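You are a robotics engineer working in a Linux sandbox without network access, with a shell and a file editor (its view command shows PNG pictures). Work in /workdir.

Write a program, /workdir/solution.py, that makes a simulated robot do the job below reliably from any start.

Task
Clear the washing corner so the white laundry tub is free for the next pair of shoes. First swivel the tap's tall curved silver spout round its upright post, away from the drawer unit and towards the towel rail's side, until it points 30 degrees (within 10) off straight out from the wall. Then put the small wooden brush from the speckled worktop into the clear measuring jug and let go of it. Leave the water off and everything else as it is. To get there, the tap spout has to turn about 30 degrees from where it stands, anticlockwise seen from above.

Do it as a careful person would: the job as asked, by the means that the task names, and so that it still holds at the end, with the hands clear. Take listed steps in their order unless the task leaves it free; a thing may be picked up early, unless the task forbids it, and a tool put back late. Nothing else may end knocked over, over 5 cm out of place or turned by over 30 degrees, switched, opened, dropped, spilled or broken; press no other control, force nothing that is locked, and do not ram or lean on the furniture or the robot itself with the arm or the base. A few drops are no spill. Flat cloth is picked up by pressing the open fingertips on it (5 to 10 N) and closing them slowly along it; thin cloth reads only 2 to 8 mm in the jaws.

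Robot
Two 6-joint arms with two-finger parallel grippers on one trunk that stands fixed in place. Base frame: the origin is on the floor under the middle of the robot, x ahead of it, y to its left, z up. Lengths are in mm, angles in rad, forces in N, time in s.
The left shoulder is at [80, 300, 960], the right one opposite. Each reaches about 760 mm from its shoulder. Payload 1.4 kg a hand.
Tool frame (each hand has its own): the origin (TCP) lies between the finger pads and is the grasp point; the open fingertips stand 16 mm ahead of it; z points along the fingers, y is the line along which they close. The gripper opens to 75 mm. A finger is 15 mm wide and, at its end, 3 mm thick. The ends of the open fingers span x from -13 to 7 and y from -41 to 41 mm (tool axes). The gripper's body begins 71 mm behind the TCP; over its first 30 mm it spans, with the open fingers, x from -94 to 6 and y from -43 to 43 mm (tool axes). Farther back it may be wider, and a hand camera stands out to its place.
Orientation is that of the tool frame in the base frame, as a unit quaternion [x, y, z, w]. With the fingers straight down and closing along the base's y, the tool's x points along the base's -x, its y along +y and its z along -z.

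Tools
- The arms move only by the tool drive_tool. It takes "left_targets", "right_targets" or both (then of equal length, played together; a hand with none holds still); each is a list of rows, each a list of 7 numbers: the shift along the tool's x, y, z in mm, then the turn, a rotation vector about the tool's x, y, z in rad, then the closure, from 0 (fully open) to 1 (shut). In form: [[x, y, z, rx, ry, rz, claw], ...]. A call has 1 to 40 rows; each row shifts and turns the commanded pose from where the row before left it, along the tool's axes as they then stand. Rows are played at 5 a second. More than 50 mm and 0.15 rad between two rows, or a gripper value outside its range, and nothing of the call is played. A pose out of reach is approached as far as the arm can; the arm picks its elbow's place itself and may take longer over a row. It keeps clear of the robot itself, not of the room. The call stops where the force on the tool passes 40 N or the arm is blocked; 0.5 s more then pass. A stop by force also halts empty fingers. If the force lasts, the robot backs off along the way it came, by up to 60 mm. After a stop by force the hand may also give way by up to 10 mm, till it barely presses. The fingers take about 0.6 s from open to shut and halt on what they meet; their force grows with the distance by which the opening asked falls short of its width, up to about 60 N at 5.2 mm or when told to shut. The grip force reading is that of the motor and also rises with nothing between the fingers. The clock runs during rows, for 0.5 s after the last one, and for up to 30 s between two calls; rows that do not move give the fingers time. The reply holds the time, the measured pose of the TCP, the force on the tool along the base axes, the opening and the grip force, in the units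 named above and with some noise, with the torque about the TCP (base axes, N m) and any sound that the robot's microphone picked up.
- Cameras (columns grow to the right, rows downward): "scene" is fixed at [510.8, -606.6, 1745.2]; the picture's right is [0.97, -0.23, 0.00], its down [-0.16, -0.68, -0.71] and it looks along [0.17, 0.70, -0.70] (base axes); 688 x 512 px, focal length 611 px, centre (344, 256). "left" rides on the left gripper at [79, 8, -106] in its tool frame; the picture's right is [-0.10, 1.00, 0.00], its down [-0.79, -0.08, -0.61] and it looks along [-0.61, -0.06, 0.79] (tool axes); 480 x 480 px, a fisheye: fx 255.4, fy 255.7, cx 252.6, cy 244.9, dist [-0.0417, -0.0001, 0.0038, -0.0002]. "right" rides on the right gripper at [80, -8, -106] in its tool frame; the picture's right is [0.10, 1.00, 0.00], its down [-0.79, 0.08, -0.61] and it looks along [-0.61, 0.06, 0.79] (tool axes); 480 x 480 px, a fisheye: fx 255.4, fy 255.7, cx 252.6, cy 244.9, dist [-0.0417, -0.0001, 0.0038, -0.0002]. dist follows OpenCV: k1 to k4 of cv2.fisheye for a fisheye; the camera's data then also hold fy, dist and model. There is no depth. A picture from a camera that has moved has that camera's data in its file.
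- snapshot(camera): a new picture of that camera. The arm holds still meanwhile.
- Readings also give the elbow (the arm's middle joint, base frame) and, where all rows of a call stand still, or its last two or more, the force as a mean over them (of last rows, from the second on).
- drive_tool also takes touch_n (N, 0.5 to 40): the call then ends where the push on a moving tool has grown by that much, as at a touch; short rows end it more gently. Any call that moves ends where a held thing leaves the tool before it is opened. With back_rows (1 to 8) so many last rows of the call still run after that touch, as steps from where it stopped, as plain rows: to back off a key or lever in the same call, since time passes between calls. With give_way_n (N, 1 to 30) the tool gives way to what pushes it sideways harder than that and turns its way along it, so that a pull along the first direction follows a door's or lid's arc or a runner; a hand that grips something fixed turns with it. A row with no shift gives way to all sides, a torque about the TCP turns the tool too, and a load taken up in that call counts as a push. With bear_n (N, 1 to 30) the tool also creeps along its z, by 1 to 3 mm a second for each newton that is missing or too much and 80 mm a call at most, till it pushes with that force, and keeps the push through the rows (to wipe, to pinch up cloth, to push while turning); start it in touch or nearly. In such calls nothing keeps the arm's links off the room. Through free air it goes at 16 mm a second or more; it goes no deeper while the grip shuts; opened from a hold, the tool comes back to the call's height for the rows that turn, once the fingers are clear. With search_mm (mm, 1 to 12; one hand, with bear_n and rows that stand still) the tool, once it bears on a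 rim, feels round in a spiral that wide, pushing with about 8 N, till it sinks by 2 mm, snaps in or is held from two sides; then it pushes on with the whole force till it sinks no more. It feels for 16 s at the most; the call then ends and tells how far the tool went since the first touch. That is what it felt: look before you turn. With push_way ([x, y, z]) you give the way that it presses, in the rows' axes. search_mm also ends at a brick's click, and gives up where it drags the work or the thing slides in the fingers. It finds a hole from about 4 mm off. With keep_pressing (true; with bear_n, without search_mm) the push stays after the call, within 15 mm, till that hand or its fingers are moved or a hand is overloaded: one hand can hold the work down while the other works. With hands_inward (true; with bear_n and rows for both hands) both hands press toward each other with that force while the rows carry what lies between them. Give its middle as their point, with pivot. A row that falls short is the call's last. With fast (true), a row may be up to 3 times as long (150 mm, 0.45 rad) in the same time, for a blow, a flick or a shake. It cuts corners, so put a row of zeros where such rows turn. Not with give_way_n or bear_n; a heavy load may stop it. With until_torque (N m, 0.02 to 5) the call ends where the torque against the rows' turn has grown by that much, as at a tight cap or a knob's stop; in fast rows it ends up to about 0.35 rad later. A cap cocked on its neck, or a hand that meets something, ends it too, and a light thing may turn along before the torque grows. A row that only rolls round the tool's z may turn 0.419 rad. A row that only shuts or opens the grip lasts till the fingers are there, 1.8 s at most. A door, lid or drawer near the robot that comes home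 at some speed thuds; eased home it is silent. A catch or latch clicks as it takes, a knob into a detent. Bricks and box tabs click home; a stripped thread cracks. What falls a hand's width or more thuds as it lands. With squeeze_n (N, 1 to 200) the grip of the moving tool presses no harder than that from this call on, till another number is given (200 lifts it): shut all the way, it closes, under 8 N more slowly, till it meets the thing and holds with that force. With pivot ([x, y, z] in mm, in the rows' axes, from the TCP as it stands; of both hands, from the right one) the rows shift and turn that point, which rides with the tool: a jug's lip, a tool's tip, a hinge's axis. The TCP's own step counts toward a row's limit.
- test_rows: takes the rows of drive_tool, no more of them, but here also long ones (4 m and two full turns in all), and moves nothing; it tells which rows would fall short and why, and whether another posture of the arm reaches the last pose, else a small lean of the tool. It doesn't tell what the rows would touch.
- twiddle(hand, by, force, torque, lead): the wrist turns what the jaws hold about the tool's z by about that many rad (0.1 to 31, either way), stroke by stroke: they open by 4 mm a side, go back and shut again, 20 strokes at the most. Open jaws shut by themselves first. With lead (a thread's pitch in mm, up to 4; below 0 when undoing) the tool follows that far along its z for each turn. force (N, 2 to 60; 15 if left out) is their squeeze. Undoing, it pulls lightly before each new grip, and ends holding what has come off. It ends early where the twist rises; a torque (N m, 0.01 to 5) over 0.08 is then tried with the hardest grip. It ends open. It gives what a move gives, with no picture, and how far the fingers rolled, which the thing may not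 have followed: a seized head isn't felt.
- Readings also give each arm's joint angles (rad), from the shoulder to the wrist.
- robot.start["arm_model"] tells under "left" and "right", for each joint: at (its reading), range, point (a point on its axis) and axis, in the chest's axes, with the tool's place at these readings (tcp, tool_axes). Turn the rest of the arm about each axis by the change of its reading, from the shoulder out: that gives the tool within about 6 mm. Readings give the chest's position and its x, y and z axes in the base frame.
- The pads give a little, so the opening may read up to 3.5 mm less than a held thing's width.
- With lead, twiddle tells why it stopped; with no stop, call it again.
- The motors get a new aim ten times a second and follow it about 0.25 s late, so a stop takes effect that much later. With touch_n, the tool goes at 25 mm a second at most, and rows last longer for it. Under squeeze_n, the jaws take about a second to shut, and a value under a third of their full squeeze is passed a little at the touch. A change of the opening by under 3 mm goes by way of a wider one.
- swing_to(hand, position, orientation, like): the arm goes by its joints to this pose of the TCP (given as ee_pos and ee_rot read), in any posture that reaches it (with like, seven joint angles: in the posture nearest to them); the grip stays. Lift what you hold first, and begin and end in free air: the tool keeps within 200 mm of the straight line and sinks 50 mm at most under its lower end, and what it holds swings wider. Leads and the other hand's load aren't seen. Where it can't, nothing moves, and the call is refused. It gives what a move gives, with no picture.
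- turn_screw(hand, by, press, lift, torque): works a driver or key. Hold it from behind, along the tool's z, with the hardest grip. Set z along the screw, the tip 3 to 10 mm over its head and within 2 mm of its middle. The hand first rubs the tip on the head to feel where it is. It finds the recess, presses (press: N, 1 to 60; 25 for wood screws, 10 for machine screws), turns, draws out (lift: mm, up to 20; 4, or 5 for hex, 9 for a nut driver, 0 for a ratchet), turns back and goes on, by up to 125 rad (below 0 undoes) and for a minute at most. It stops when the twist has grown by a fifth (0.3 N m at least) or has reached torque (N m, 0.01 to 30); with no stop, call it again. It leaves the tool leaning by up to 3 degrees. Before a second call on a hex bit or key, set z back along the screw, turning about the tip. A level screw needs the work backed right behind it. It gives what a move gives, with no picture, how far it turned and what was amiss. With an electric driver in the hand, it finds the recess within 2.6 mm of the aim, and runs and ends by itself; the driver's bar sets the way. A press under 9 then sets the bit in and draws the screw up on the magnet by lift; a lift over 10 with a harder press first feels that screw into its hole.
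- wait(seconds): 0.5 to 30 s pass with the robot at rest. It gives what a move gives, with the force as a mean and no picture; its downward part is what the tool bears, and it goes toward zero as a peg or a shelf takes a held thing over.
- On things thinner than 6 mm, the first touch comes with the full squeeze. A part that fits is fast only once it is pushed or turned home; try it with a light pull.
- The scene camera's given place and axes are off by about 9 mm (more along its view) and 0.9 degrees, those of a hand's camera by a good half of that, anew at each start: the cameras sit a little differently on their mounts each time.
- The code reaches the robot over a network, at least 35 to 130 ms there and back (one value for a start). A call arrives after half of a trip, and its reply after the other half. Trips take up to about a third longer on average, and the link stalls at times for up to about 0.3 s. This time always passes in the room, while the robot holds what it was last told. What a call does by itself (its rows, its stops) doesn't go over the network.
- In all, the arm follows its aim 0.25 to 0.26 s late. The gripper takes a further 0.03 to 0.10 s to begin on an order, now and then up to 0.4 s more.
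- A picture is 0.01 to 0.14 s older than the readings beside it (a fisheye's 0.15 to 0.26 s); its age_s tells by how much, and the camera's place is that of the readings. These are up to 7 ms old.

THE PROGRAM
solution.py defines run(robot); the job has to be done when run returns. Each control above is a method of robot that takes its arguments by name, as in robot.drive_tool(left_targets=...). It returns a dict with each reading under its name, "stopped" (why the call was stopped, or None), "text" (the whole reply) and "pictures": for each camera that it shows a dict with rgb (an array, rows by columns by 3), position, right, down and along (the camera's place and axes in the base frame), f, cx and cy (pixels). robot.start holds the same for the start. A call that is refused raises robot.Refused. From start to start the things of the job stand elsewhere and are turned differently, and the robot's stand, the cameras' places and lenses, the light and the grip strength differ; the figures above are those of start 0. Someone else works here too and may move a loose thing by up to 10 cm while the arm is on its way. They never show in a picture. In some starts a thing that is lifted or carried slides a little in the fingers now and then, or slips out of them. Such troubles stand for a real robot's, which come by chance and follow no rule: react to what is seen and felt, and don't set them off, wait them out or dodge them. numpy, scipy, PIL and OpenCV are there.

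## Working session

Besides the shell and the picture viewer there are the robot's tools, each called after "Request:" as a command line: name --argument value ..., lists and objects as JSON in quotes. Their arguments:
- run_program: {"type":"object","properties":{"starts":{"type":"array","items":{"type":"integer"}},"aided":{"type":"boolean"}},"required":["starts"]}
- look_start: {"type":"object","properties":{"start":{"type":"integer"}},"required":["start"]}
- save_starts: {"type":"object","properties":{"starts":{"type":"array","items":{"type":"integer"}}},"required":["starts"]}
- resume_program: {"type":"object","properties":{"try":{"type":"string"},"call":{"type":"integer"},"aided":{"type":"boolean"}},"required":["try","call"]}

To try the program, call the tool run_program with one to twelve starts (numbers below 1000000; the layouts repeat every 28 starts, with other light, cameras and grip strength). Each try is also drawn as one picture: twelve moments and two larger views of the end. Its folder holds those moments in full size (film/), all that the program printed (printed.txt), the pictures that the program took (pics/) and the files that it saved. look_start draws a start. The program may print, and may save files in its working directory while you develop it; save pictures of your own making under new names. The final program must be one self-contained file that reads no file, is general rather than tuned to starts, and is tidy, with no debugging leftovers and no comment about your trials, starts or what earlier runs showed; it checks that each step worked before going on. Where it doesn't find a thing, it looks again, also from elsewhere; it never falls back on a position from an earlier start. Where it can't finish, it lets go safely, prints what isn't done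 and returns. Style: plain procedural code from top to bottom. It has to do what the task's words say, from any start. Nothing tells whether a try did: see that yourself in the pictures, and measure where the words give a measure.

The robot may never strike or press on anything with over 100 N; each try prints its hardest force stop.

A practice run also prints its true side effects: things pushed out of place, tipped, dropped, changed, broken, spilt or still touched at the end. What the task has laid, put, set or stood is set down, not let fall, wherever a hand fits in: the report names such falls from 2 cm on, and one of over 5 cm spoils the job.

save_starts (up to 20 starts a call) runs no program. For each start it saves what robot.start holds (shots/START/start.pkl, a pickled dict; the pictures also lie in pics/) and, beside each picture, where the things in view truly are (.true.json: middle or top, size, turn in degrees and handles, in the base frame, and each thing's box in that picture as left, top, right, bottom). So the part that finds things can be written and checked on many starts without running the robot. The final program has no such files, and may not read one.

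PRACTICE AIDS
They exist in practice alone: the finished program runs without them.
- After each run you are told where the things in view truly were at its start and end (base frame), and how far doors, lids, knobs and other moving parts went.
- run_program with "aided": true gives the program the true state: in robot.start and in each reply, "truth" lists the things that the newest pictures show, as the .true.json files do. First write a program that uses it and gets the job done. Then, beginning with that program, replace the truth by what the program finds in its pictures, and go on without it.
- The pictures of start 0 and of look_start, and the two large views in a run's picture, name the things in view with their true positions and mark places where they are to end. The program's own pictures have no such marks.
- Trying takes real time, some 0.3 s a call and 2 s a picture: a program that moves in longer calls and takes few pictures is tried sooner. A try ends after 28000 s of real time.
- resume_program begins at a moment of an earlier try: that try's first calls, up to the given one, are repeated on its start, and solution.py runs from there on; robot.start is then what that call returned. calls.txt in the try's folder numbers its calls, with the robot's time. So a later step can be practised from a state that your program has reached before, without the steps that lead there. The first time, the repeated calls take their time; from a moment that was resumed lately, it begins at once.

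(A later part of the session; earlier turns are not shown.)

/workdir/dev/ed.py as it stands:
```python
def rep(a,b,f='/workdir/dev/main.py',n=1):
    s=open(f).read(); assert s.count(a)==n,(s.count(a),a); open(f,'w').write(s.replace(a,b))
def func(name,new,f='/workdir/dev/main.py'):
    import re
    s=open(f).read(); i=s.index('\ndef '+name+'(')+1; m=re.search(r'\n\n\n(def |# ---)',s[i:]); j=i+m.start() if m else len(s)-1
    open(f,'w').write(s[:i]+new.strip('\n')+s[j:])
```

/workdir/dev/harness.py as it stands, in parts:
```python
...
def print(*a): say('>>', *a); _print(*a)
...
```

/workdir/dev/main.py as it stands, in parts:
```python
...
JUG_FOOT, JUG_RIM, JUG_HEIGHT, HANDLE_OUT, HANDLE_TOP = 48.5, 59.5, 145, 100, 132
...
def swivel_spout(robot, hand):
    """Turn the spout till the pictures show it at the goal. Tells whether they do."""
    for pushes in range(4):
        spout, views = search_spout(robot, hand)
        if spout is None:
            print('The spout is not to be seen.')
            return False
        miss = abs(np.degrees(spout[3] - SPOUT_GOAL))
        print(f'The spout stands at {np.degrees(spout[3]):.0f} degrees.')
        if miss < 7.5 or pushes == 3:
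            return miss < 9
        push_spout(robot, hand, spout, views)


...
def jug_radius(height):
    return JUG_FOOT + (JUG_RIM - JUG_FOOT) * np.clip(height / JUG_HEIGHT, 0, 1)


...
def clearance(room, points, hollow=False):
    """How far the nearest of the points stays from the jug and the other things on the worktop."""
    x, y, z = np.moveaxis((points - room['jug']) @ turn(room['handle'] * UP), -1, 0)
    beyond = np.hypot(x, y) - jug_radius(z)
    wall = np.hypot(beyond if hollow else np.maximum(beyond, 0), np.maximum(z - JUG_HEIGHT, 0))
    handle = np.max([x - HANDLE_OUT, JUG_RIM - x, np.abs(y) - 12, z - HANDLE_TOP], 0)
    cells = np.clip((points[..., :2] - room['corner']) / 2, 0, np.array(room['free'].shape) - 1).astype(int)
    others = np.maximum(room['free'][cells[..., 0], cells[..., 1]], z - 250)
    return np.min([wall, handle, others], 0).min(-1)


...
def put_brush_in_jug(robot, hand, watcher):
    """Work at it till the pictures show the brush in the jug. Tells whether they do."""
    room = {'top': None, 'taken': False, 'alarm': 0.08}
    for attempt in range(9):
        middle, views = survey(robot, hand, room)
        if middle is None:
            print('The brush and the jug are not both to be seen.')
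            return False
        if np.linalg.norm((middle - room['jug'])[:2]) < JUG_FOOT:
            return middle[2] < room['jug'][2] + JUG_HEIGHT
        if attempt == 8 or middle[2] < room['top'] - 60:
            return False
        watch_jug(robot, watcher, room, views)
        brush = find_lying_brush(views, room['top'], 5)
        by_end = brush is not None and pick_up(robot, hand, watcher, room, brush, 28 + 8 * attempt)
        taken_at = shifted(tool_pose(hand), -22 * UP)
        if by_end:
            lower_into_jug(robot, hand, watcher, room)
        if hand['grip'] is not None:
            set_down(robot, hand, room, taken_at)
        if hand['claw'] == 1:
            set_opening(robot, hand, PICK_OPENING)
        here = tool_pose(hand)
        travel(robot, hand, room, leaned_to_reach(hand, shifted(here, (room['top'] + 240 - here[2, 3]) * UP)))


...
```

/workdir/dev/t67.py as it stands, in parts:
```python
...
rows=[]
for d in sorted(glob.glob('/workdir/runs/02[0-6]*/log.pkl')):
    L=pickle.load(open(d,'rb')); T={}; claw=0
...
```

```bash
cd /workdir/dev; cat > p15.py <<'EOF'
from ed import *
rep('''    beyond = np.hypot(x, y) - jug_radius(z)
    wall = np.hypot(beyond if hollow else np.maximum(beyond, 0), np.maximum(z - JUG_HEIGHT, 0))
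''','''    beyond, over = np.hypot(x, y) - jug_radius(z), z - JUG_HEIGHT
    wall = np.hypot(beyond, np.maximum(over, 0))
    if not hollow:
        wall = np.where(beyond < 0, np.maximum(beyond, over), wall)
''')
rep('''    """How far the nearest of the points stays from the jug and the other things on the worktop."""''',
    '''    """How far the nearest of the points stays from the jug and the other things; below 0 inside them."""''')
rep("if np.linalg.norm((middle - room['jug'])[:2]) < JUG_FOOT:","if np.linalg.norm((middle - room['jug'])[:2]) < JUG_RIM:")
rep("return miss < 9\n","return miss < 10\n")
EOF
python p15.py; diff final_v1.py main.py; python - <<'EOF'
import numpy as np, main as N, final_v1 as O
room={'jug':np.array([650,150,870.]),'handle':0.7,'corner':np.array([400,-200]),'free':np.full((250,380),500.)}
P=room['jug']+np.random.default_rng(0).uniform([-150,-150,0],[150,150,300],(20000,1,3))
for hollow in (False,True):
    a,b=N.clearance(room,P,hollow),O.clearance(room,P,hollow); out=b>0
    print(hollow,np.abs(a-b)[out].max(),a[~out].min(),a[~out].max())
EOF
cd ..; cp dev/main.py solution.py; awk 'length>120' solution.py | wc -l
```

```text
537c537
<             return miss < 9
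---
>             return miss < 10
757c757
<     """How far the nearest of the points stays from the jug and the other things on the worktop."""
---
>     """How far the nearest of the points stays from the jug and the other things; below 0 inside them."""
759,760c759,762
<     beyond = np.hypot(x, y) - jug_radius(z)
<     wall = np.hypot(beyond if hollow else np.maximum(beyond, 0), np.maximum(z - JUG_HEIGHT, 0))
---
>     beyond, over = np.hypot(x, y) - jug_radius(z), z - JUG_HEIGHT
>     wall = np.hypot(beyond, np.maximum(over, 0))
>     if not hollow:
>         wall = np.where(beyond < 0, np.maximum(beyond, over), wall)
1019c1021
<         if np.linalg.norm((middle - room['jug'])[:2]) < JUG_FOOT:
---
>         if np.linalg.norm((middle - room['jug'])[:2]) < JUG_RIM:
False 0.0 -52.199135109041045 -0.048929666563203966
True 0.0 -11.764061541693557 -0.27209496642875663
0
```

Request:
run_program --starts '[312,313,314,315,316,317,318,319,320,321,322,323]' --aided false

```text
start 312: the program ran to its end; ended at 167 s after 94 calls; force stops 0; side effects: none; picture: runs/027_start312/film.png
truly, at the start (base frame, mm): tap spout middle [917.0, -250.0, 1130.0], turned to 0.0 degrees (shut 0.0, open 60.0); suede brush middle [520.0, 120.0, 885.0], turned -180.0 degrees; measuring jug middle [654.0, 227.0, 942.0], turned 97.0 degrees; kettle switch middle [623.0, 419.0, 908.0], turned to 0.0 degrees (shut 0.0, open 14.0); top drawer middle [692.0, 360.0, 744.0], slid to 0.0 (shut 0.0, open 445.0); kettle base middle [679.0, 516.0, 881.0], turned -60.0 degrees; kettle middle [695.0, 488.0, 984.0], turned -60.0 degrees; kettle lid middle [681.0, 513.0, 1085.0], turned to -0.0 degrees (shut 0.0, open 82.0); second drawer middle [692.0, 360.0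, 609.0], slid to 0.0 (shut 0.0, open 445.0)
truly, at the end (base frame, mm): tap spout middle [927.0, -288.0, 1130.0], turned to 29.0 degrees (shut 0.0, open 60.0); suede brush middle [672.0, 200.0, 926.0], turned -9.0 degrees; measuring jug middle [654.0, 226.0, 942.0], turned 97.0 degrees; kettle switch middle [623.0, 419.0, 908.0], turned to 0.0 degrees (shut 0.0, open 14.0); kettle lid middle [681.0, 513.0, 1085.0], turned to -0.0 degrees (shut 0.0, open 82.0); kettle middle [695.0, 488.0, 984.0], turned -60.0 degrees; kettle base middle [679.0, 516.0, 881.0], turned -60.0 degrees; top drawer middle [692.0, 360.0, 744.0], slid to 0.0 (shut 0.0, open 445.0)
truly, parts that move: tap spout turns from 0 (shut) to 60 (open) degrees: 0 at the start, 0 to 29 on the way, 29 at the end; kettle switch turns from 0 (shut) to 14 (open) degrees: 0 at the start, 0 to 0 on the way, 0 at the end; top drawer slides from 0 (shut) to 445 (open) mm: 0 at the start, 0 to 0 on the way, 0 at the end; kettle lid turns from 0 (shut) to 82 (open) degrees: -0 at the start, -0 to -0 on the way, -0 at the end; second drawer slides from 0 (shut) to 445 (open) mm: 0 at the start, 0 to 0 on the way, 0 at the end; hot tap turns from 0 (shut) to 85 (open) degrees: 0 at the start, 0 to 0 on the way, 0 at the end; cold tap turns from 0 (shut) to 85 (open) degrees: -0 at the start, -0 to -0 on the way, -0 at the end
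The spout stands at 0 degrees.
The spout stands at 27 degrees.
Done: the spout is turned and the brush is in the jug.

start 313: the program ran to its end; ended at 178 s after 99 calls; force stops 0; side effects: none; picture: runs/027_start313/film.png
truly, at the start (base frame, mm): tap spout middle [917.0, -300.0, 1130.0], turned to 0.0 degrees (shut 0.0, open 60.0); suede brush middle [520.0, 70.0, 885.0], turned -180.0 degrees; measuring jug middle [701.0, 211.0, 942.0], turned -10.0 degrees; kettle switch middle [623.0, 369.0, 908.0], turned to 0.0 degrees (shut 0.0, open 14.0); kettle base middle [679.0, 466.0, 881.0], turned -60.0 degrees; top drawer middle [692.0, 310.0, 744.0], slid to 0.0 (shut 0.0, open 445.0); kettle middle [695.0, 438.0, 984.0], turned -60.0 degrees; kettle lid middle [681.0, 463.0, 1085.0], turned to -0.0 degrees (shut 0.0, open 82.0); second drawer middle [692.0, 310.0, 609.0], slid to 0.0 (shut 0.0, open 445.0)
truly, at the end (base frame, mm): tap spout middle [928.0, -339.0, 1130.0], turned to 30.2 degrees (shut 0.0, open 60.0); suede brush middle [683.0, 208.0, 905.0], turned 157.0 degrees; measuring jug middle [700.0, 211.0, 942.0], turned -11.0 degrees; kettle switch middle [623.0, 369.0, 908.0], turned to 0.0 degrees (shut 0.0, open 14.0); kettle lid middle [681.0, 463.0, 1085.0], turned to -0.0 degrees (shut 0.0, open 82.0); kettle middle [695.0, 438.0, 984.0], turned -60.0 degrees; kettle base middle [679.0, 466.0, 881.0], turned -60.0 degrees; top drawer middle [692.0, 310.0, 744.0], slid to 0.0 (shut 0.0, open 445.0)
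truly, parts that move: tap spout turns from 0 (shut) to 60 (open) degrees: 0 at the start, 0 to 30.2 on the way, 30.2 at the end; kettle switch turns from 0 (shut) to 14 (open) degrees: 0 at the start, 0 to 0 on the way, 0 at the end; top drawer slides from 0 (shut) to 445 (open) mm: 0 at the start, 0 to 0 on the way, 0 at the end; kettle lid turns from 0 (shut) to 82 (open) degrees: -0 at the start, -0 to -0 on the way, -0 at the end; second drawer slides from 0 (shut) to 445 (open) mm: 0 at the start, 0 to 0 on the way, 0 at the end; hot tap turns from 0 (shut) to 85 (open) degrees: 0 at the start, 0 to 0 on the way, 0 at the end; cold tap turns from 0 (shut) to 85 (open) degrees: -0 at the start, -0 to -0 on the way, -0 at the end
The spout stands at 0 degrees.
The spout stands at 31 degrees.
Done: the spout is turned and the brush is in the jug.

start 314: the program ran to its end; ended at 169 s after 92 calls; force stops 0; side effects: none; picture: runs/027_start314/film.png
truly, at the start (base frame, mm): tap spout middle [917.0, -300.0, 1130.0], turned to 0.0 degrees (shut 0.0, open 60.0); suede brush middle [505.0, 120.0, 885.0], turned 152.0 degrees; measuring jug middle [708.0, 115.0, 942.0], turned -94.0 degrees; kettle switch middle [623.0, 369.0, 908.0], turned to 0.0 degrees (shut 0.0, open 14.0); kettle base middle [679.0, 466.0, 881.0], turned -60.0 degrees; top drawer middle [692.0, 310.0, 744.0], slid to 0.0 (shut 0.0, open 445.0); kettle middle [695.0, 438.0, 984.0], turned -60.0 degrees; kettle lid middle [681.0, 463.0, 1085.0], turned to -0.0 degrees (shut 0.0, open 82.0); second drawer middle [692.0, 310.0, 609.0], slid to 0.0 (shut 0.0, open 445.0)
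truly, at the end (base frame, mm): tap spout middle [927.0, -338.0, 1130.0], turned to 29.3 degrees (shut 0.0, open 60.0); suede brush middle [692.0, 147.0, 924.0], turned -67.0 degrees; measuring jug middle [707.0, 116.0, 942.0], turned -93.0 degrees; kettle switch middle [623.0, 369.0, 908.0], turned to 0.0 degrees (shut 0.0, open 14.0); kettle lid middle [681.0, 463.0, 1085.0], turned to -0.0 degrees (shut 0.0, open 82.0); kettle middle [695.0, 438.0, 984.0], turned -60.0 degrees; kettle base middle [679.0, 466.0, 881.0], turned -60.0 degrees; top drawer middle [692.0, 310.0, 744.0], slid to 0.0 (shut 0.0, open 445.0)
truly, parts that move: tap spout turns from 0 (shut) to 60 (open) degrees: 0 at the start, 0 to 29.3 on the way, 29.3 at the end; kettle switch turns from 0 (shut) to 14 (open) degrees: 0 at the start, 0 to 0 on the way, 0 at the end; top drawer slides from 0 (shut) to 445 (open) mm: 0 at the start, 0 to 0 on the way, 0 at the end; kettle lid turns from 0 (shut) to 82 (open) degrees: -0 at the start, -0 to -0 on the way, -0 at the end; second drawer slides from 0 (shut) to 445 (open) mm: 0 at the start, 0 to 0 on the way, 0 at the end; hot tap turns from 0 (shut) to 85 (open) degrees: 0 at the start, 0 to 0 on the way, 0 at the end; cold tap turns from 0 (shut) to 85 (open) degrees: -0 at the start, -0 to -0 on the way, -0 at the end
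The spout stands at 0 degrees.
The spout stands at 30 degrees.
Done: the spout is turned and the brush is in the jug.

start 315: the program ran to its end; ended at 122 s after 67 calls; force stops 0; side effects: none; picture: runs/027_start315/film.png
truly, at the start (base frame, mm): tap spout middle [917.0, -350.0, 1130.0], turned to 0.0 degrees (shut 0.0, open 60.0); suede brush middle [503.0, 87.0, 885.0], turned -89.0 degrees; measuring jug middle [696.0, 39.0, 942.0], turned 54.0 degrees; kettle switch middle [623.0, 319.0, 908.0], turned to 0.0 degrees (shut 0.0, open 14.0); kettle base middle [679.0, 416.0, 881.0], turned -60.0 degrees; kettle middle [695.0, 388.0, 984.0], turned -60.0 degrees; top drawer middle [692.0, 260.0, 744.0], slid to 0.0 (shut 0.0, open 445.0); kettle lid middle [681.0, 413.0, 1085.0], turned to -0.0 degrees (shut 0.0, open 82.0); second drawer middle [692.0, 260.0, 609.0], slid to 0.0 (shut 0.0, open 445.0)
truly, at the end (base frame, mm): tap spout middle [929.0, -391.0, 1130.0], turned to 31.9 degrees (shut 0.0, open 60.0); suede brush middle [674.0, 34.0, 918.0], turned -27.0 degrees; measuring jug middle [695.0, 38.0, 942.0], turned 53.0 degrees; kettle switch middle [623.0, 319.0, 908.0], turned to 0.0 degrees (shut 0.0, open 14.0); kettle lid middle [681.0, 413.0, 1085.0], turned to -0.0 degrees (shut 0.0, open 82.0); kettle middle [695.0, 388.0, 984.0], turned -60.0 degrees; kettle base middle [679.0, 416.0, 881.0], turned -60.0 degrees; top drawer middle [692.0, 260.0, 744.0], slid to 0.0 (shut 0.0, open 445.0)
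truly, parts that move: tap spout turns from 0 (shut) to 60 (open) degrees: 0 at the start, 0 to 31.9 on the way, 31.9 at the end; kettle switch turns from 0 (shut) to 14 (open) degrees: 0 at the start, 0 to 0 on the way, 0 at the end; top drawer slides from 0 (shut) to 445 (open) mm: 0 at the start, 0 to 0 on the way, 0 at the end; kettle lid turns from 0 (shut) to 82 (open) degrees: -0 at the start, -0 to -0 on the way, -0 at the end; second drawer slides from 0 (shut) to 445 (open) mm: 0 at the start, 0 to 0 on the way, 0 at the end; hot tap turns from 0 (shut) to 85 (open) degrees: 0 at the start, 0 to 0 on the way, 0 at the end; cold tap turns from 0 (shut) to 85 (open) degrees: -0 at the start, -0 to -0 on the way, -0 at the end
The spout stands at 1 degrees.
The spout stands at 32 degrees.
Done: the spout is turned and the brush is in the jug.

start 316: the program ran to its end; ended at 163 s after 91 calls; force stops 0; side effects: none; picture: runs/027_start316/film.png
truly, at the start (base frame, mm): tap spout middle [917.0, -250.0, 1130.0], turned to 0.0 degrees (shut 0.0, open 60.0); suede brush middle [522.0, 171.0, 885.0], turned -16.0 degrees; measuring jug middle [730.0, 232.0, 942.0], turned -82.0 degrees; kettle switch middle [623.0, 419.0, 908.0], turned to 0.0 degrees (shut 0.0, open 14.0); top drawer middle [692.0, 360.0, 744.0], slid to 0.0 (shut 0.0, open 445.0); kettle base middle [679.0, 516.0, 881.0], turned -60.0 degrees; kettle middle [695.0, 488.0, 984.0], turned -60.0 degrees; second drawer middle [692.0, 360.0, 609.0], slid to 0.0 (shut 0.0, open 445.0)
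truly, at the end (base frame, mm): tap spout middle [927.0, -288.0, 1130.0], turned to 29.4 degrees (shut 0.0, open 60.0); suede brush middle [710.0, 259.0, 923.0], turned 119.0 degrees; measuring jug middle [728.0, 231.0, 942.0], turned -81.0 degrees; kettle switch middle [623.0, 419.0, 908.0], turned to 0.0 degrees (shut 0.0, open 14.0); kettle lid middle [681.0, 513.0, 1085.0], turned to -0.0 degrees (shut 0.0, open 82.0); kettle middle [695.0, 488.0, 984.0], turned -60.0 degrees; kettle base middle [679.0, 516.0, 881.0], turned -60.0 degrees; top drawer middle [692.0, 360.0, 744.0], slid to 0.0 (shut 0.0, open 445.0)
truly, parts that move: tap spout turns from 0 (shut) to 60 (open) degrees: 0 at the start, 0 to 29.4 on the way, 29.4 at the end; kettle switch turns from 0 (shut) to 14 (open) degrees: 0 at the start, 0 to 0 on the way, 0 at the end; top drawer slides from 0 (shut) to 445 (open) mm: 0 at the start, 0 to 0 on the way, 0 at the end; second drawer slides from 0 (shut) to 445 (open) mm: 0 at the start, 0 to 0 on the way, 0 at the end; kettle lid turns from 0 (shut) to 82 (open) degrees: -0 at the start, -0 to -0 on the way, -0 at the end; hot tap turns from 0 (shut) to 85 (open) degrees: 0 at the start, 0 to 0 on the way, 0 at the end; cold tap turns from 0 (shut) to 85 (open) degrees: -0 at the start, -0 to -0 on the way, -0 at the end
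The spout stands at 0 degrees.
The spout stands at 29 degrees.
Done: the spout is turned and the brush is in the jug.

start 317: the program ran to its end; ended at 164 s after 93 calls; force stops 0; side effects: none; picture: runs/027_start317/film.png
truly, at the start (base frame, mm): tap spout middle [917.0, -300.0, 1130.0], turned to 0.0 degrees (shut 0.0, open 60.0); suede brush middle [520.0, 70.0, 885.0], turned -180.0 degrees; measuring jug middle [722.0, 167.0, 942.0], turned -87.0 degrees; kettle switch middle [623.0, 369.0, 908.0], turned to 0.0 degrees (shut 0.0, open 14.0); top drawer middle [692.0, 310.0, 744.0], slid to 0.0 (shut 0.0, open 445.0); kettle base middle [679.0, 466.0, 881.0], turned -60.0 degrees; kettle middle [695.0, 438.0, 984.0], turned -60.0 degrees; kettle lid middle [681.0, 463.0, 1085.0], turned to -0.0 degrees (shut 0.0, open 82.0); second drawer middle [692.0, 310.0, 609.0], slid to 0.0 (shut 0.0, open 445.0)
truly, at the end (base frame, mm): tap spout middle [927.0, -338.0, 1130.0], turned to 29.0 degrees (shut 0.0, open 60.0); suede brush middle [699.0, 178.0, 921.0], turned 178.0 degrees; measuring jug middle [720.0, 168.0, 942.0], turned -87.0 degrees; kettle switch middle [623.0, 369.0, 908.0], turned to 0.0 degrees (shut 0.0, open 14.0); kettle lid middle [681.0, 463.0, 1085.0], turned to -0.0 degrees (shut 0.0, open 82.0); kettle middle [695.0, 438.0, 984.0], turned -60.0 degrees; kettle base middle [679.0, 466.0, 881.0], turned -60.0 degrees; top drawer middle [692.0, 310.0, 744.0], slid to 0.0 (shut 0.0, open 445.0)
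truly, parts that move: tap spout turns from 0 (shut) to 60 (open) degrees: 0 at the start, 0 to 29 on the way, 29 at the end; kettle switch turns from 0 (shut) to 14 (open) degrees: 0 at the start, 0 to 0 on the way, 0 at the end; top drawer slides from 0 (shut) to 445 (open) mm: 0 at the start, 0 to 0 on the way, 0 at the end; kettle lid turns from 0 (shut) to 82 (open) degrees: -0 at the start, -0 to -0 on the way, -0 at the end; second drawer slides from 0 (shut) to 445 (open) mm: 0 at the start, 0 to 0 on the way, 0 at the end; hot tap turns from 0 (shut) to 85 (open) degrees: 0 at the start, 0 to 0 on the way, 0 at the end; cold tap turns from 0 (shut) to 85 (open) degrees: -0 at the start, -0 to -0 on the way, -0 at the end
The spout stands at 0 degrees.
The spout stands at 28 degrees.
Done: the spout is turned and the brush is in the jug.

start 318: the program ran to its end; ended at 163 s after 91 calls; force stops 0; side effects: none; picture: runs/027_start318/film.png
truly, at the start (base frame, mm): tap spout middle [917.0, -250.0, 1130.0], turned to 0.0 degrees (shut 0.0, open 60.0); suede brush middle [652.0, 102.0, 885.0], turned -1.0 degrees; measuring jug middle [704.0, 220.0, 942.0], turned 18.0 degrees; kettle switch middle [623.0, 419.0, 908.0], turned to 0.0 degrees (shut 0.0, open 14.0); top drawer middle [692.0, 360.0, 744.0], slid to 0.0 (shut 0.0, open 445.0); kettle base middle [679.0, 516.0, 881.0], turned -60.0 degrees; kettle middle [695.0, 488.0, 984.0], turned -60.0 degrees; kettle lid middle [681.0, 513.0, 1085.0], turned to -0.0 degrees (shut 0.0, open 82.0); second drawer middle [692.0, 360.0, 609.0], slid to 0.0 (shut 0.0, open 445.0)
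truly, at the end (base frame, mm): tap spout middle [927.0, -289.0, 1130.0], turned to 29.7 degrees (shut 0.0, open 60.0); suede brush middle [667.0, 221.0, 922.0], turned -12.0 degrees; measuring jug middle [704.0, 221.0, 942.0], turned 18.0 degrees; kettle switch middle [623.0, 419.0, 908.0], turned to 0.0 degrees (shut 0.0, open 14.0); kettle lid middle [681.0, 513.0, 1085.0], turned to -0.0 degrees (shut 0.0, open 82.0); kettle middle [695.0, 488.0, 984.0], turned -60.0 degrees; kettle base middle [679.0, 516.0, 881.0], turned -60.0 degrees; top drawer middle [692.0, 360.0, 744.0], slid to 0.0 (shut 0.0, open 445.0)
truly, parts that move: tap spout turns from 0 (shut) to 60 (open) degrees: 0 at the start, 0 to 29.7 on the way, 29.7 at the end; kettle switch turns from 0 (shut) to 14 (open) degrees: 0 at the start, 0 to 0 on the way, 0 at the end; top drawer slides from 0 (shut) to 445 (open) mm: 0 at the start, 0 to 0 on the way, 0 at the end; kettle lid turns from 0 (shut) to 82 (open) degrees: -0 at the start, -0 to -0 on the way, -0 at the end; second drawer slides from 0 (shut) to 445 (open) mm: 0 at the start, 0 to 0 on the way, 0 at the end; hot tap turns from 0 (shut) to 85 (open) degrees: 0 at the start, 0 to 0 on the way, 0 at the end; cold tap turns from 0 (shut) to 85 (open) degrees: -0 at the start, -0 to -0 on the way, -0 at the end
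The spout stands at 0 degrees.
The spout stands at 30 degrees.
Done: the spout is turned and the brush is in the jug.

start 319: the program ran to its end; ended at 135 s after 73 calls; force stops 0; side effects: none; picture: runs/027_start319/film.png
truly, at the start (base frame, mm): tap spout middle [917.0, -350.0, 1130.0], turned to 0.0 degrees (shut 0.0, open 60.0); suede brush middle [521.0, 119.0, 885.0], turned -76.0 degrees; measuring jug middle [668.0, 43.0, 942.0], turned 99.0 degrees; kettle switch middle [623.0, 319.0, 908.0], turned to 0.0 degrees (shut 0.0, open 14.0); kettle base middle [679.0, 416.0, 881.0], turned -60.0 degrees; kettle middle [695.0, 388.0, 984.0], turned -60.0 degrees; top drawer middle [692.0, 260.0, 744.0], slid to 0.0 (shut 0.0, open 445.0); second drawer middle [692.0, 260.0, 609.0], slid to 0.0 (shut 0.0, open 445.0)
truly, at the end (base frame, mm): tap spout middle [926.0, -387.0, 1130.0], turned to 28.1 degrees (shut 0.0, open 60.0); suede brush middle [646.0, 28.0, 923.0], turned -22.0 degrees; measuring jug middle [667.0, 43.0, 942.0], turned 99.0 degrees; kettle switch middle [623.0, 319.0, 908.0], turned to 0.0 degrees (shut 0.0, open 14.0); kettle lid middle [681.0, 413.0, 1085.0], turned to -0.0 degrees (shut 0.0, open 82.0); kettle middle [695.0, 388.0, 984.0], turned -60.0 degrees; kettle base middle [679.0, 416.0, 881.0], turned -60.0 degrees; top drawer middle [692.0, 260.0, 744.0], slid to 0.0 (shut 0.0, open 445.0)
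truly, parts that move: tap spout turns from 0 (shut) to 60 (open) degrees: 0 at the start, 0 to 28.1 on the way, 28.1 at the end; kettle switch turns from 0 (shut) to 14 (open) degrees: 0 at the start, 0 to 0 on the way, 0 at the end; top drawer slides from 0 (shut) to 445 (open) mm: 0 at the start, 0 to 0 on the way, 0 at the end; second drawer slides from 0 (shut) to 445 (open) mm: 0 at the start, 0 to 0 on the way, 0 at the end; kettle lid turns from 0 (shut) to 82 (open) degrees: -0 at the start, -0 to -0 on the way, -0 at the end; hot tap turns from 0 (shut) to 85 (open) degrees: 0 at the start, 0 to 0 on the way, 0 at the end; cold tap turns from 0 (shut) to 85 (open) degrees: -0 at the start, -0 to -0 on the way, -0 at the end
The spout stands at 1 degrees.
The spout stands at 29 degrees.
Done: the spout is turned and the brush is in the jug.

start 320: the program ran to its end; ended at 123 s after 67 calls; force stops 0; side effects: none; picture: runs/027_start320/film.png
truly, at the start (base frame, mm): tap spout middle [917.0, -300.0, 1130.0], turned to 0.0 degrees (shut 0.0, open 60.0); suede brush middle [526.0, 198.0, 885.0], turned 105.0 degrees; measuring jug middle [699.0, 83.0, 942.0], turned 135.0 degrees; kettle switch middle [623.0, 369.0, 908.0], turned to 0.0 degrees (shut 0.0, open 14.0); kettle base middle [679.0, 466.0, 881.0], turned -60.0 degrees; top drawer middle [692.0, 310.0, 744.0], slid to 0.0 (shut 0.0, open 445.0); kettle middle [695.0, 438.0, 984.0], turned -60.0 degrees; kettle lid middle [681.0, 463.0, 1085.0], turned to -0.0 degrees (shut 0.0, open 82.0); second drawer middle [692.0, 310.0, 609.0], slid to 0.0 (shut 0.0, open 445.0)
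truly, at the end (base frame, mm): tap spout middle [928.0, -340.0, 1130.0], turned to 30.5 degrees (shut 0.0, open 60.0); suede brush middle [685.0, 84.0, 922.0], turned 146.0 degrees; measuring jug middle [696.0, 84.0, 942.0], turned 135.0 degrees; kettle switch middle [623.0, 369.0, 908.0], turned to 0.0 degrees (shut 0.0, open 14.0); kettle lid middle [681.0, 463.0, 1085.0], turned to -0.0 degrees (shut 0.0, open 82.0); kettle middle [695.0, 438.0, 984.0], turned -60.0 degrees; kettle base middle [679.0, 466.0, 881.0], turned -60.0 degrees; top drawer middle [692.0, 310.0, 744.0], slid to 0.0 (shut 0.0, open 445.0)
truly, parts that move: tap spout turns from 0 (shut) to 60 (open) degrees: 0 at the start, 0 to 30.5 on the way, 30.5 at the end; kettle switch turns from 0 (shut) to 14 (open) degrees: 0 at the start, 0 to 0 on the way, 0 at the end; top drawer slides from 0 (shut) to 445 (open) mm: 0 at the start, 0 to 0 on the way, 0 at the end; kettle lid turns from 0 (shut) to 82 (open) degrees: -0 at the start, -0 to -0 on the way, -0 at the end; second drawer slides from 0 (shut) to 445 (open) mm: 0 at the start, 0 to 0 on the way, 0 at the end; hot tap turns from 0 (shut) to 85 (open) degrees: 0 at the start, 0 to 0 on the way, 0 at the end; cold tap turns from 0 (shut) to 85 (open) degrees: -0 at the start, -0 to -0 on the way, -0 at the end
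The spout stands at 0 degrees.
The spout stands at 31 degrees.
Done: the spout is turned and the brush is in the jug.

start 321: the program ran to its end; ended at 167 s after 94 calls; force stops 0; side effects: none; picture: runs/027_start321/film.png
truly, at the start (base frame, mm): tap spout middle [917.0, -300.0, 1130.0], turned to 0.0 degrees (shut 0.0, open 60.0); suede brush middle [520.0, 70.0, 885.0], turned -180.0 degrees; measuring jug middle [728.0, 104.0, 942.0], turned 92.0 degrees; kettle switch middle [623.0, 369.0, 908.0], turned to 0.0 degrees (shut 0.0, open 14.0); kettle base middle [679.0, 466.0, 881.0], turned -60.0 degrees; top drawer middle [692.0, 310.0, 744.0], slid to 0.0 (shut 0.0, open 445.0); kettle middle [695.0, 438.0, 984.0], turned -60.0 degrees; kettle lid middle [681.0, 463.0, 1085.0], turned to -0.0 degrees (shut 0.0, open 82.0); second drawer middle [692.0, 310.0, 609.0], slid to 0.0 (shut 0.0, open 445.0)
truly, at the end (base frame, mm): tap spout middle [926.0, -337.0, 1130.0], turned to 28.2 degrees (shut 0.0, open 60.0); suede brush middle [715.0, 93.0, 918.0], turned 176.0 degrees; measuring jug middle [727.0, 104.0, 942.0], turned 92.0 degrees; kettle switch middle [623.0, 369.0, 908.0], turned to 0.0 degrees (shut 0.0, open 14.0); kettle lid middle [681.0, 463.0, 1085.0], turned to -0.0 degrees (shut 0.0, open 82.0); kettle middle [695.0, 438.0, 984.0], turned -60.0 degrees; kettle base middle [679.0, 466.0, 881.0], turned -60.0 degrees; top drawer middle [692.0, 310.0, 744.0], slid to 0.0 (shut 0.0, open 445.0)
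truly, parts that move: tap spout turns from 0 (shut) to 60 (open) degrees: 0 at the start, 0 to 28.2 on the way, 28.2 at the end; kettle switch turns from 0 (shut) to 14 (open) degrees: 0 at the start, 0 to 0 on the way, 0 at the end; top drawer slides from 0 (shut) to 445 (open) mm: 0 at the start, 0 to 0 on the way, 0 at the end; kettle lid turns from 0 (shut) to 82 (open) degrees: -0 at the start, -0 to -0 on the way, -0 at the end; second drawer slides from 0 (shut) to 445 (open) mm: 0 at the start, 0 to 0 on the way, 0 at the end; hot tap turns from 0 (shut) to 85 (open) degrees: 0 at the start, 0 to 0 on the way, 0 at the end; cold tap turns from 0 (shut) to 85 (open) degrees: -0 at the start, -0 to -0 on the way, -0 at the end
The spout stands at 0 degrees.
The spout stands at 29 degrees.
Done: the spout is turned and the brush is in the jug.

start 322: the program ran to its end; ended at 173 s after 93 calls; force stops 0; side effects: none; picture: runs/027_start322/film.png
truly, at the start (base frame, mm): tap spout middle [917.0, -350.0, 1130.0], turned to 0.0 degrees (shut 0.0, open 60.0); suede brush middle [520.0, 20.0, 885.0], turned -180.0 degrees; measuring jug middle [691.0, 37.0, 942.0], turned -27.0 degrees; kettle switch middle [623.0, 319.0, 908.0], turned to 0.0 degrees (shut 0.0, open 14.0); kettle base middle [679.0, 416.0, 881.0], turned -60.0 degrees; kettle middle [695.0, 388.0, 984.0], turned -60.0 degrees; top drawer middle [692.0, 260.0, 744.0], slid to 0.0 (shut 0.0, open 445.0); kettle lid middle [681.0, 413.0, 1085.0], turned to -0.0 degrees (shut 0.0, open 82.0); second drawer middle [692.0, 260.0, 609.0], slid to 0.0 (shut 0.0, open 445.0)
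truly, at the end (base frame, mm): tap spout middle [926.0, -387.0, 1130.0], turned to 28.1 degrees (shut 0.0, open 60.0); suede brush middle [658.0, 49.0, 921.0], turned 163.0 degrees; measuring jug middle [690.0, 38.0, 942.0], turned -27.0 degrees; kettle switch middle [623.0, 319.0, 908.0], turned to 0.0 degrees (shut 0.0, open 14.0); kettle lid middle [681.0, 413.0, 1085.0], turned to -0.0 degrees (shut 0.0, open 82.0); kettle middle [695.0, 388.0, 984.0], turned -60.0 degrees; kettle base middle [679.0, 416.0, 881.0], turned -60.0 degrees; top drawer middle [692.0, 260.0, 744.0], slid to 0.0 (shut 0.0, open 445.0)
truly, parts that move: tap spout turns from 0 (shut) to 60 (open) degrees: 0 at the start, 0 to 28.1 on the way, 28.1 at the end; kettle switch turns from 0 (shut) to 14 (open) degrees: 0 at the start, 0 to 0 on the way, 0 at the end; top drawer slides from 0 (shut) to 445 (open) mm: 0 at the start, 0 to 0 on the way, 0 at the end; kettle lid turns from 0 (shut) to 82 (open) degrees: -0 at the start, -0 to -0 on the way, -0 at the end; second drawer slides from 0 (shut) to 445 (open) mm: 0 at the start, 0 to 0 on the way, 0 at the end; hot tap turns from 0 (shut) to 85 (open) degrees: 0 at the start, 0 to 0 on the way, 0 at the end; cold tap turns from 0 (shut) to 85 (open) degrees: -0 at the start, -0 to -0 on the way, -0 at the end
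The spout stands at 0 degrees.
The spout stands at 28 degrees.
Done: the spout is turned and the brush is in the jug.

start 323: the program ran to its end; ended at 171 s after 99 calls; force stops 0; side effects: none; picture: runs/027_start323/film.png
truly, at the start (base frame, mm): tap spout middle [917.0, -300.0, 1130.0], turned to 0.0 degrees (shut 0.0, open 60.0); suede brush middle [520.0, 70.0, 885.0], turned -180.0 degrees; measuring jug middle [642.0, 200.0, 942.0], turned -12.0 degrees; kettle switch middle [623.0, 369.0, 908.0], turned to 0.0 degrees (shut 0.0, open 14.0); kettle base middle [679.0, 466.0, 881.0], turned -60.0 degrees; top drawer middle [692.0, 310.0, 744.0], slid to 0.0 (shut 0.0, open 445.0); kettle middle [695.0, 438.0, 984.0], turned -60.0 degrees; kettle lid middle [681.0, 463.0, 1085.0], turned to -0.0 degrees (shut 0.0, open 82.0); second drawer middle [692.0, 310.0, 609.0], slid to 0.0 (shut 0.0, open 445.0)
truly, at the end (base frame, mm): tap spout middle [927.0, -338.0, 1130.0], turned to 29.5 degrees (shut 0.0, open 60.0); suede brush middle [641.0, 208.0, 925.0], turned -9.0 degrees; measuring jug middle [642.0, 200.0, 942.0], turned -11.0 degrees; kettle switch middle [623.0, 369.0, 908.0], turned to 0.0 degrees (shut 0.0, open 14.0); kettle lid middle [681.0, 463.0, 1085.0], turned to -0.0 degrees (shut 0.0, open 82.0); kettle middle [695.0, 438.0, 984.0], turned -60.0 degrees; kettle base middle [679.0, 466.0, 881.0], turned -60.0 degrees; top drawer middle [692.0, 310.0, 744.0], slid to 0.0 (shut 0.0, open 445.0)
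truly, parts that move: tap spout turns from 0 (shut) to 60 (open) degrees: 0 at the start, 0 to 29.5 on the way, 29.5 at the end; kettle switch turns from 0 (shut) to 14 (open) degrees: 0 at the start, 0 to 0 on the way, 0 at the end; top drawer slides from 0 (shut) to 445 (open) mm: 0 at the start, 0 to 0 on the way, 0 at the end; kettle lid turns from 0 (shut) to 82 (open) degrees: -0 at the start, -0 to -0 on the way, -0 at the end; second drawer slides from 0 (shut) to 445 (open) mm: 0 at the start, 0 to 0 on the way, 0 at the end; hot tap turns from 0 (shut) to 85 (open) degrees: 0 at the start, 0 to 0 on the way, 0 at the end; cold tap turns from 0 (shut) to 85 (open) degrees: -0 at the start, -0 to -0 on the way, -0 at the end
The spout stands at 1 degrees.
The spout stands at 30 degrees.
Done: the spout is turned and the brush is in the jug.
```

```bash
cd /workdir; cat > dev/ends.py <<'EOF'
import sys,glob,cv2,numpy as np
tiles=[]
for d in sorted(sum([glob.glob('/workdir/runs/'+p+'*') for p in sys.argv[1:]],[])):
    im=cv2.imread(sorted(glob.glob(d+'/film/*.png'))[-1]); h,w=im.shape[:2]
    im=cv2.resize(im[int(.08*h):int(.68*h),int(.2*w):int(.95*w)],(440,262),interpolation=cv2.INTER_AREA)
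    cv2.putText(im,d.split('start')[1],(4,20),0,0.7,(0,0,255),2); tiles.append(im)
while len(tiles)%3: tiles.append(0*tiles[0])
cv2.imwrite('/tmp/ends.png',np.vstack([np.hstack(tiles[i:i+3]) for i in range(0,len(tiles),3)]))
EOF
python dev/ends.py 027
```

```text
(no output)
```

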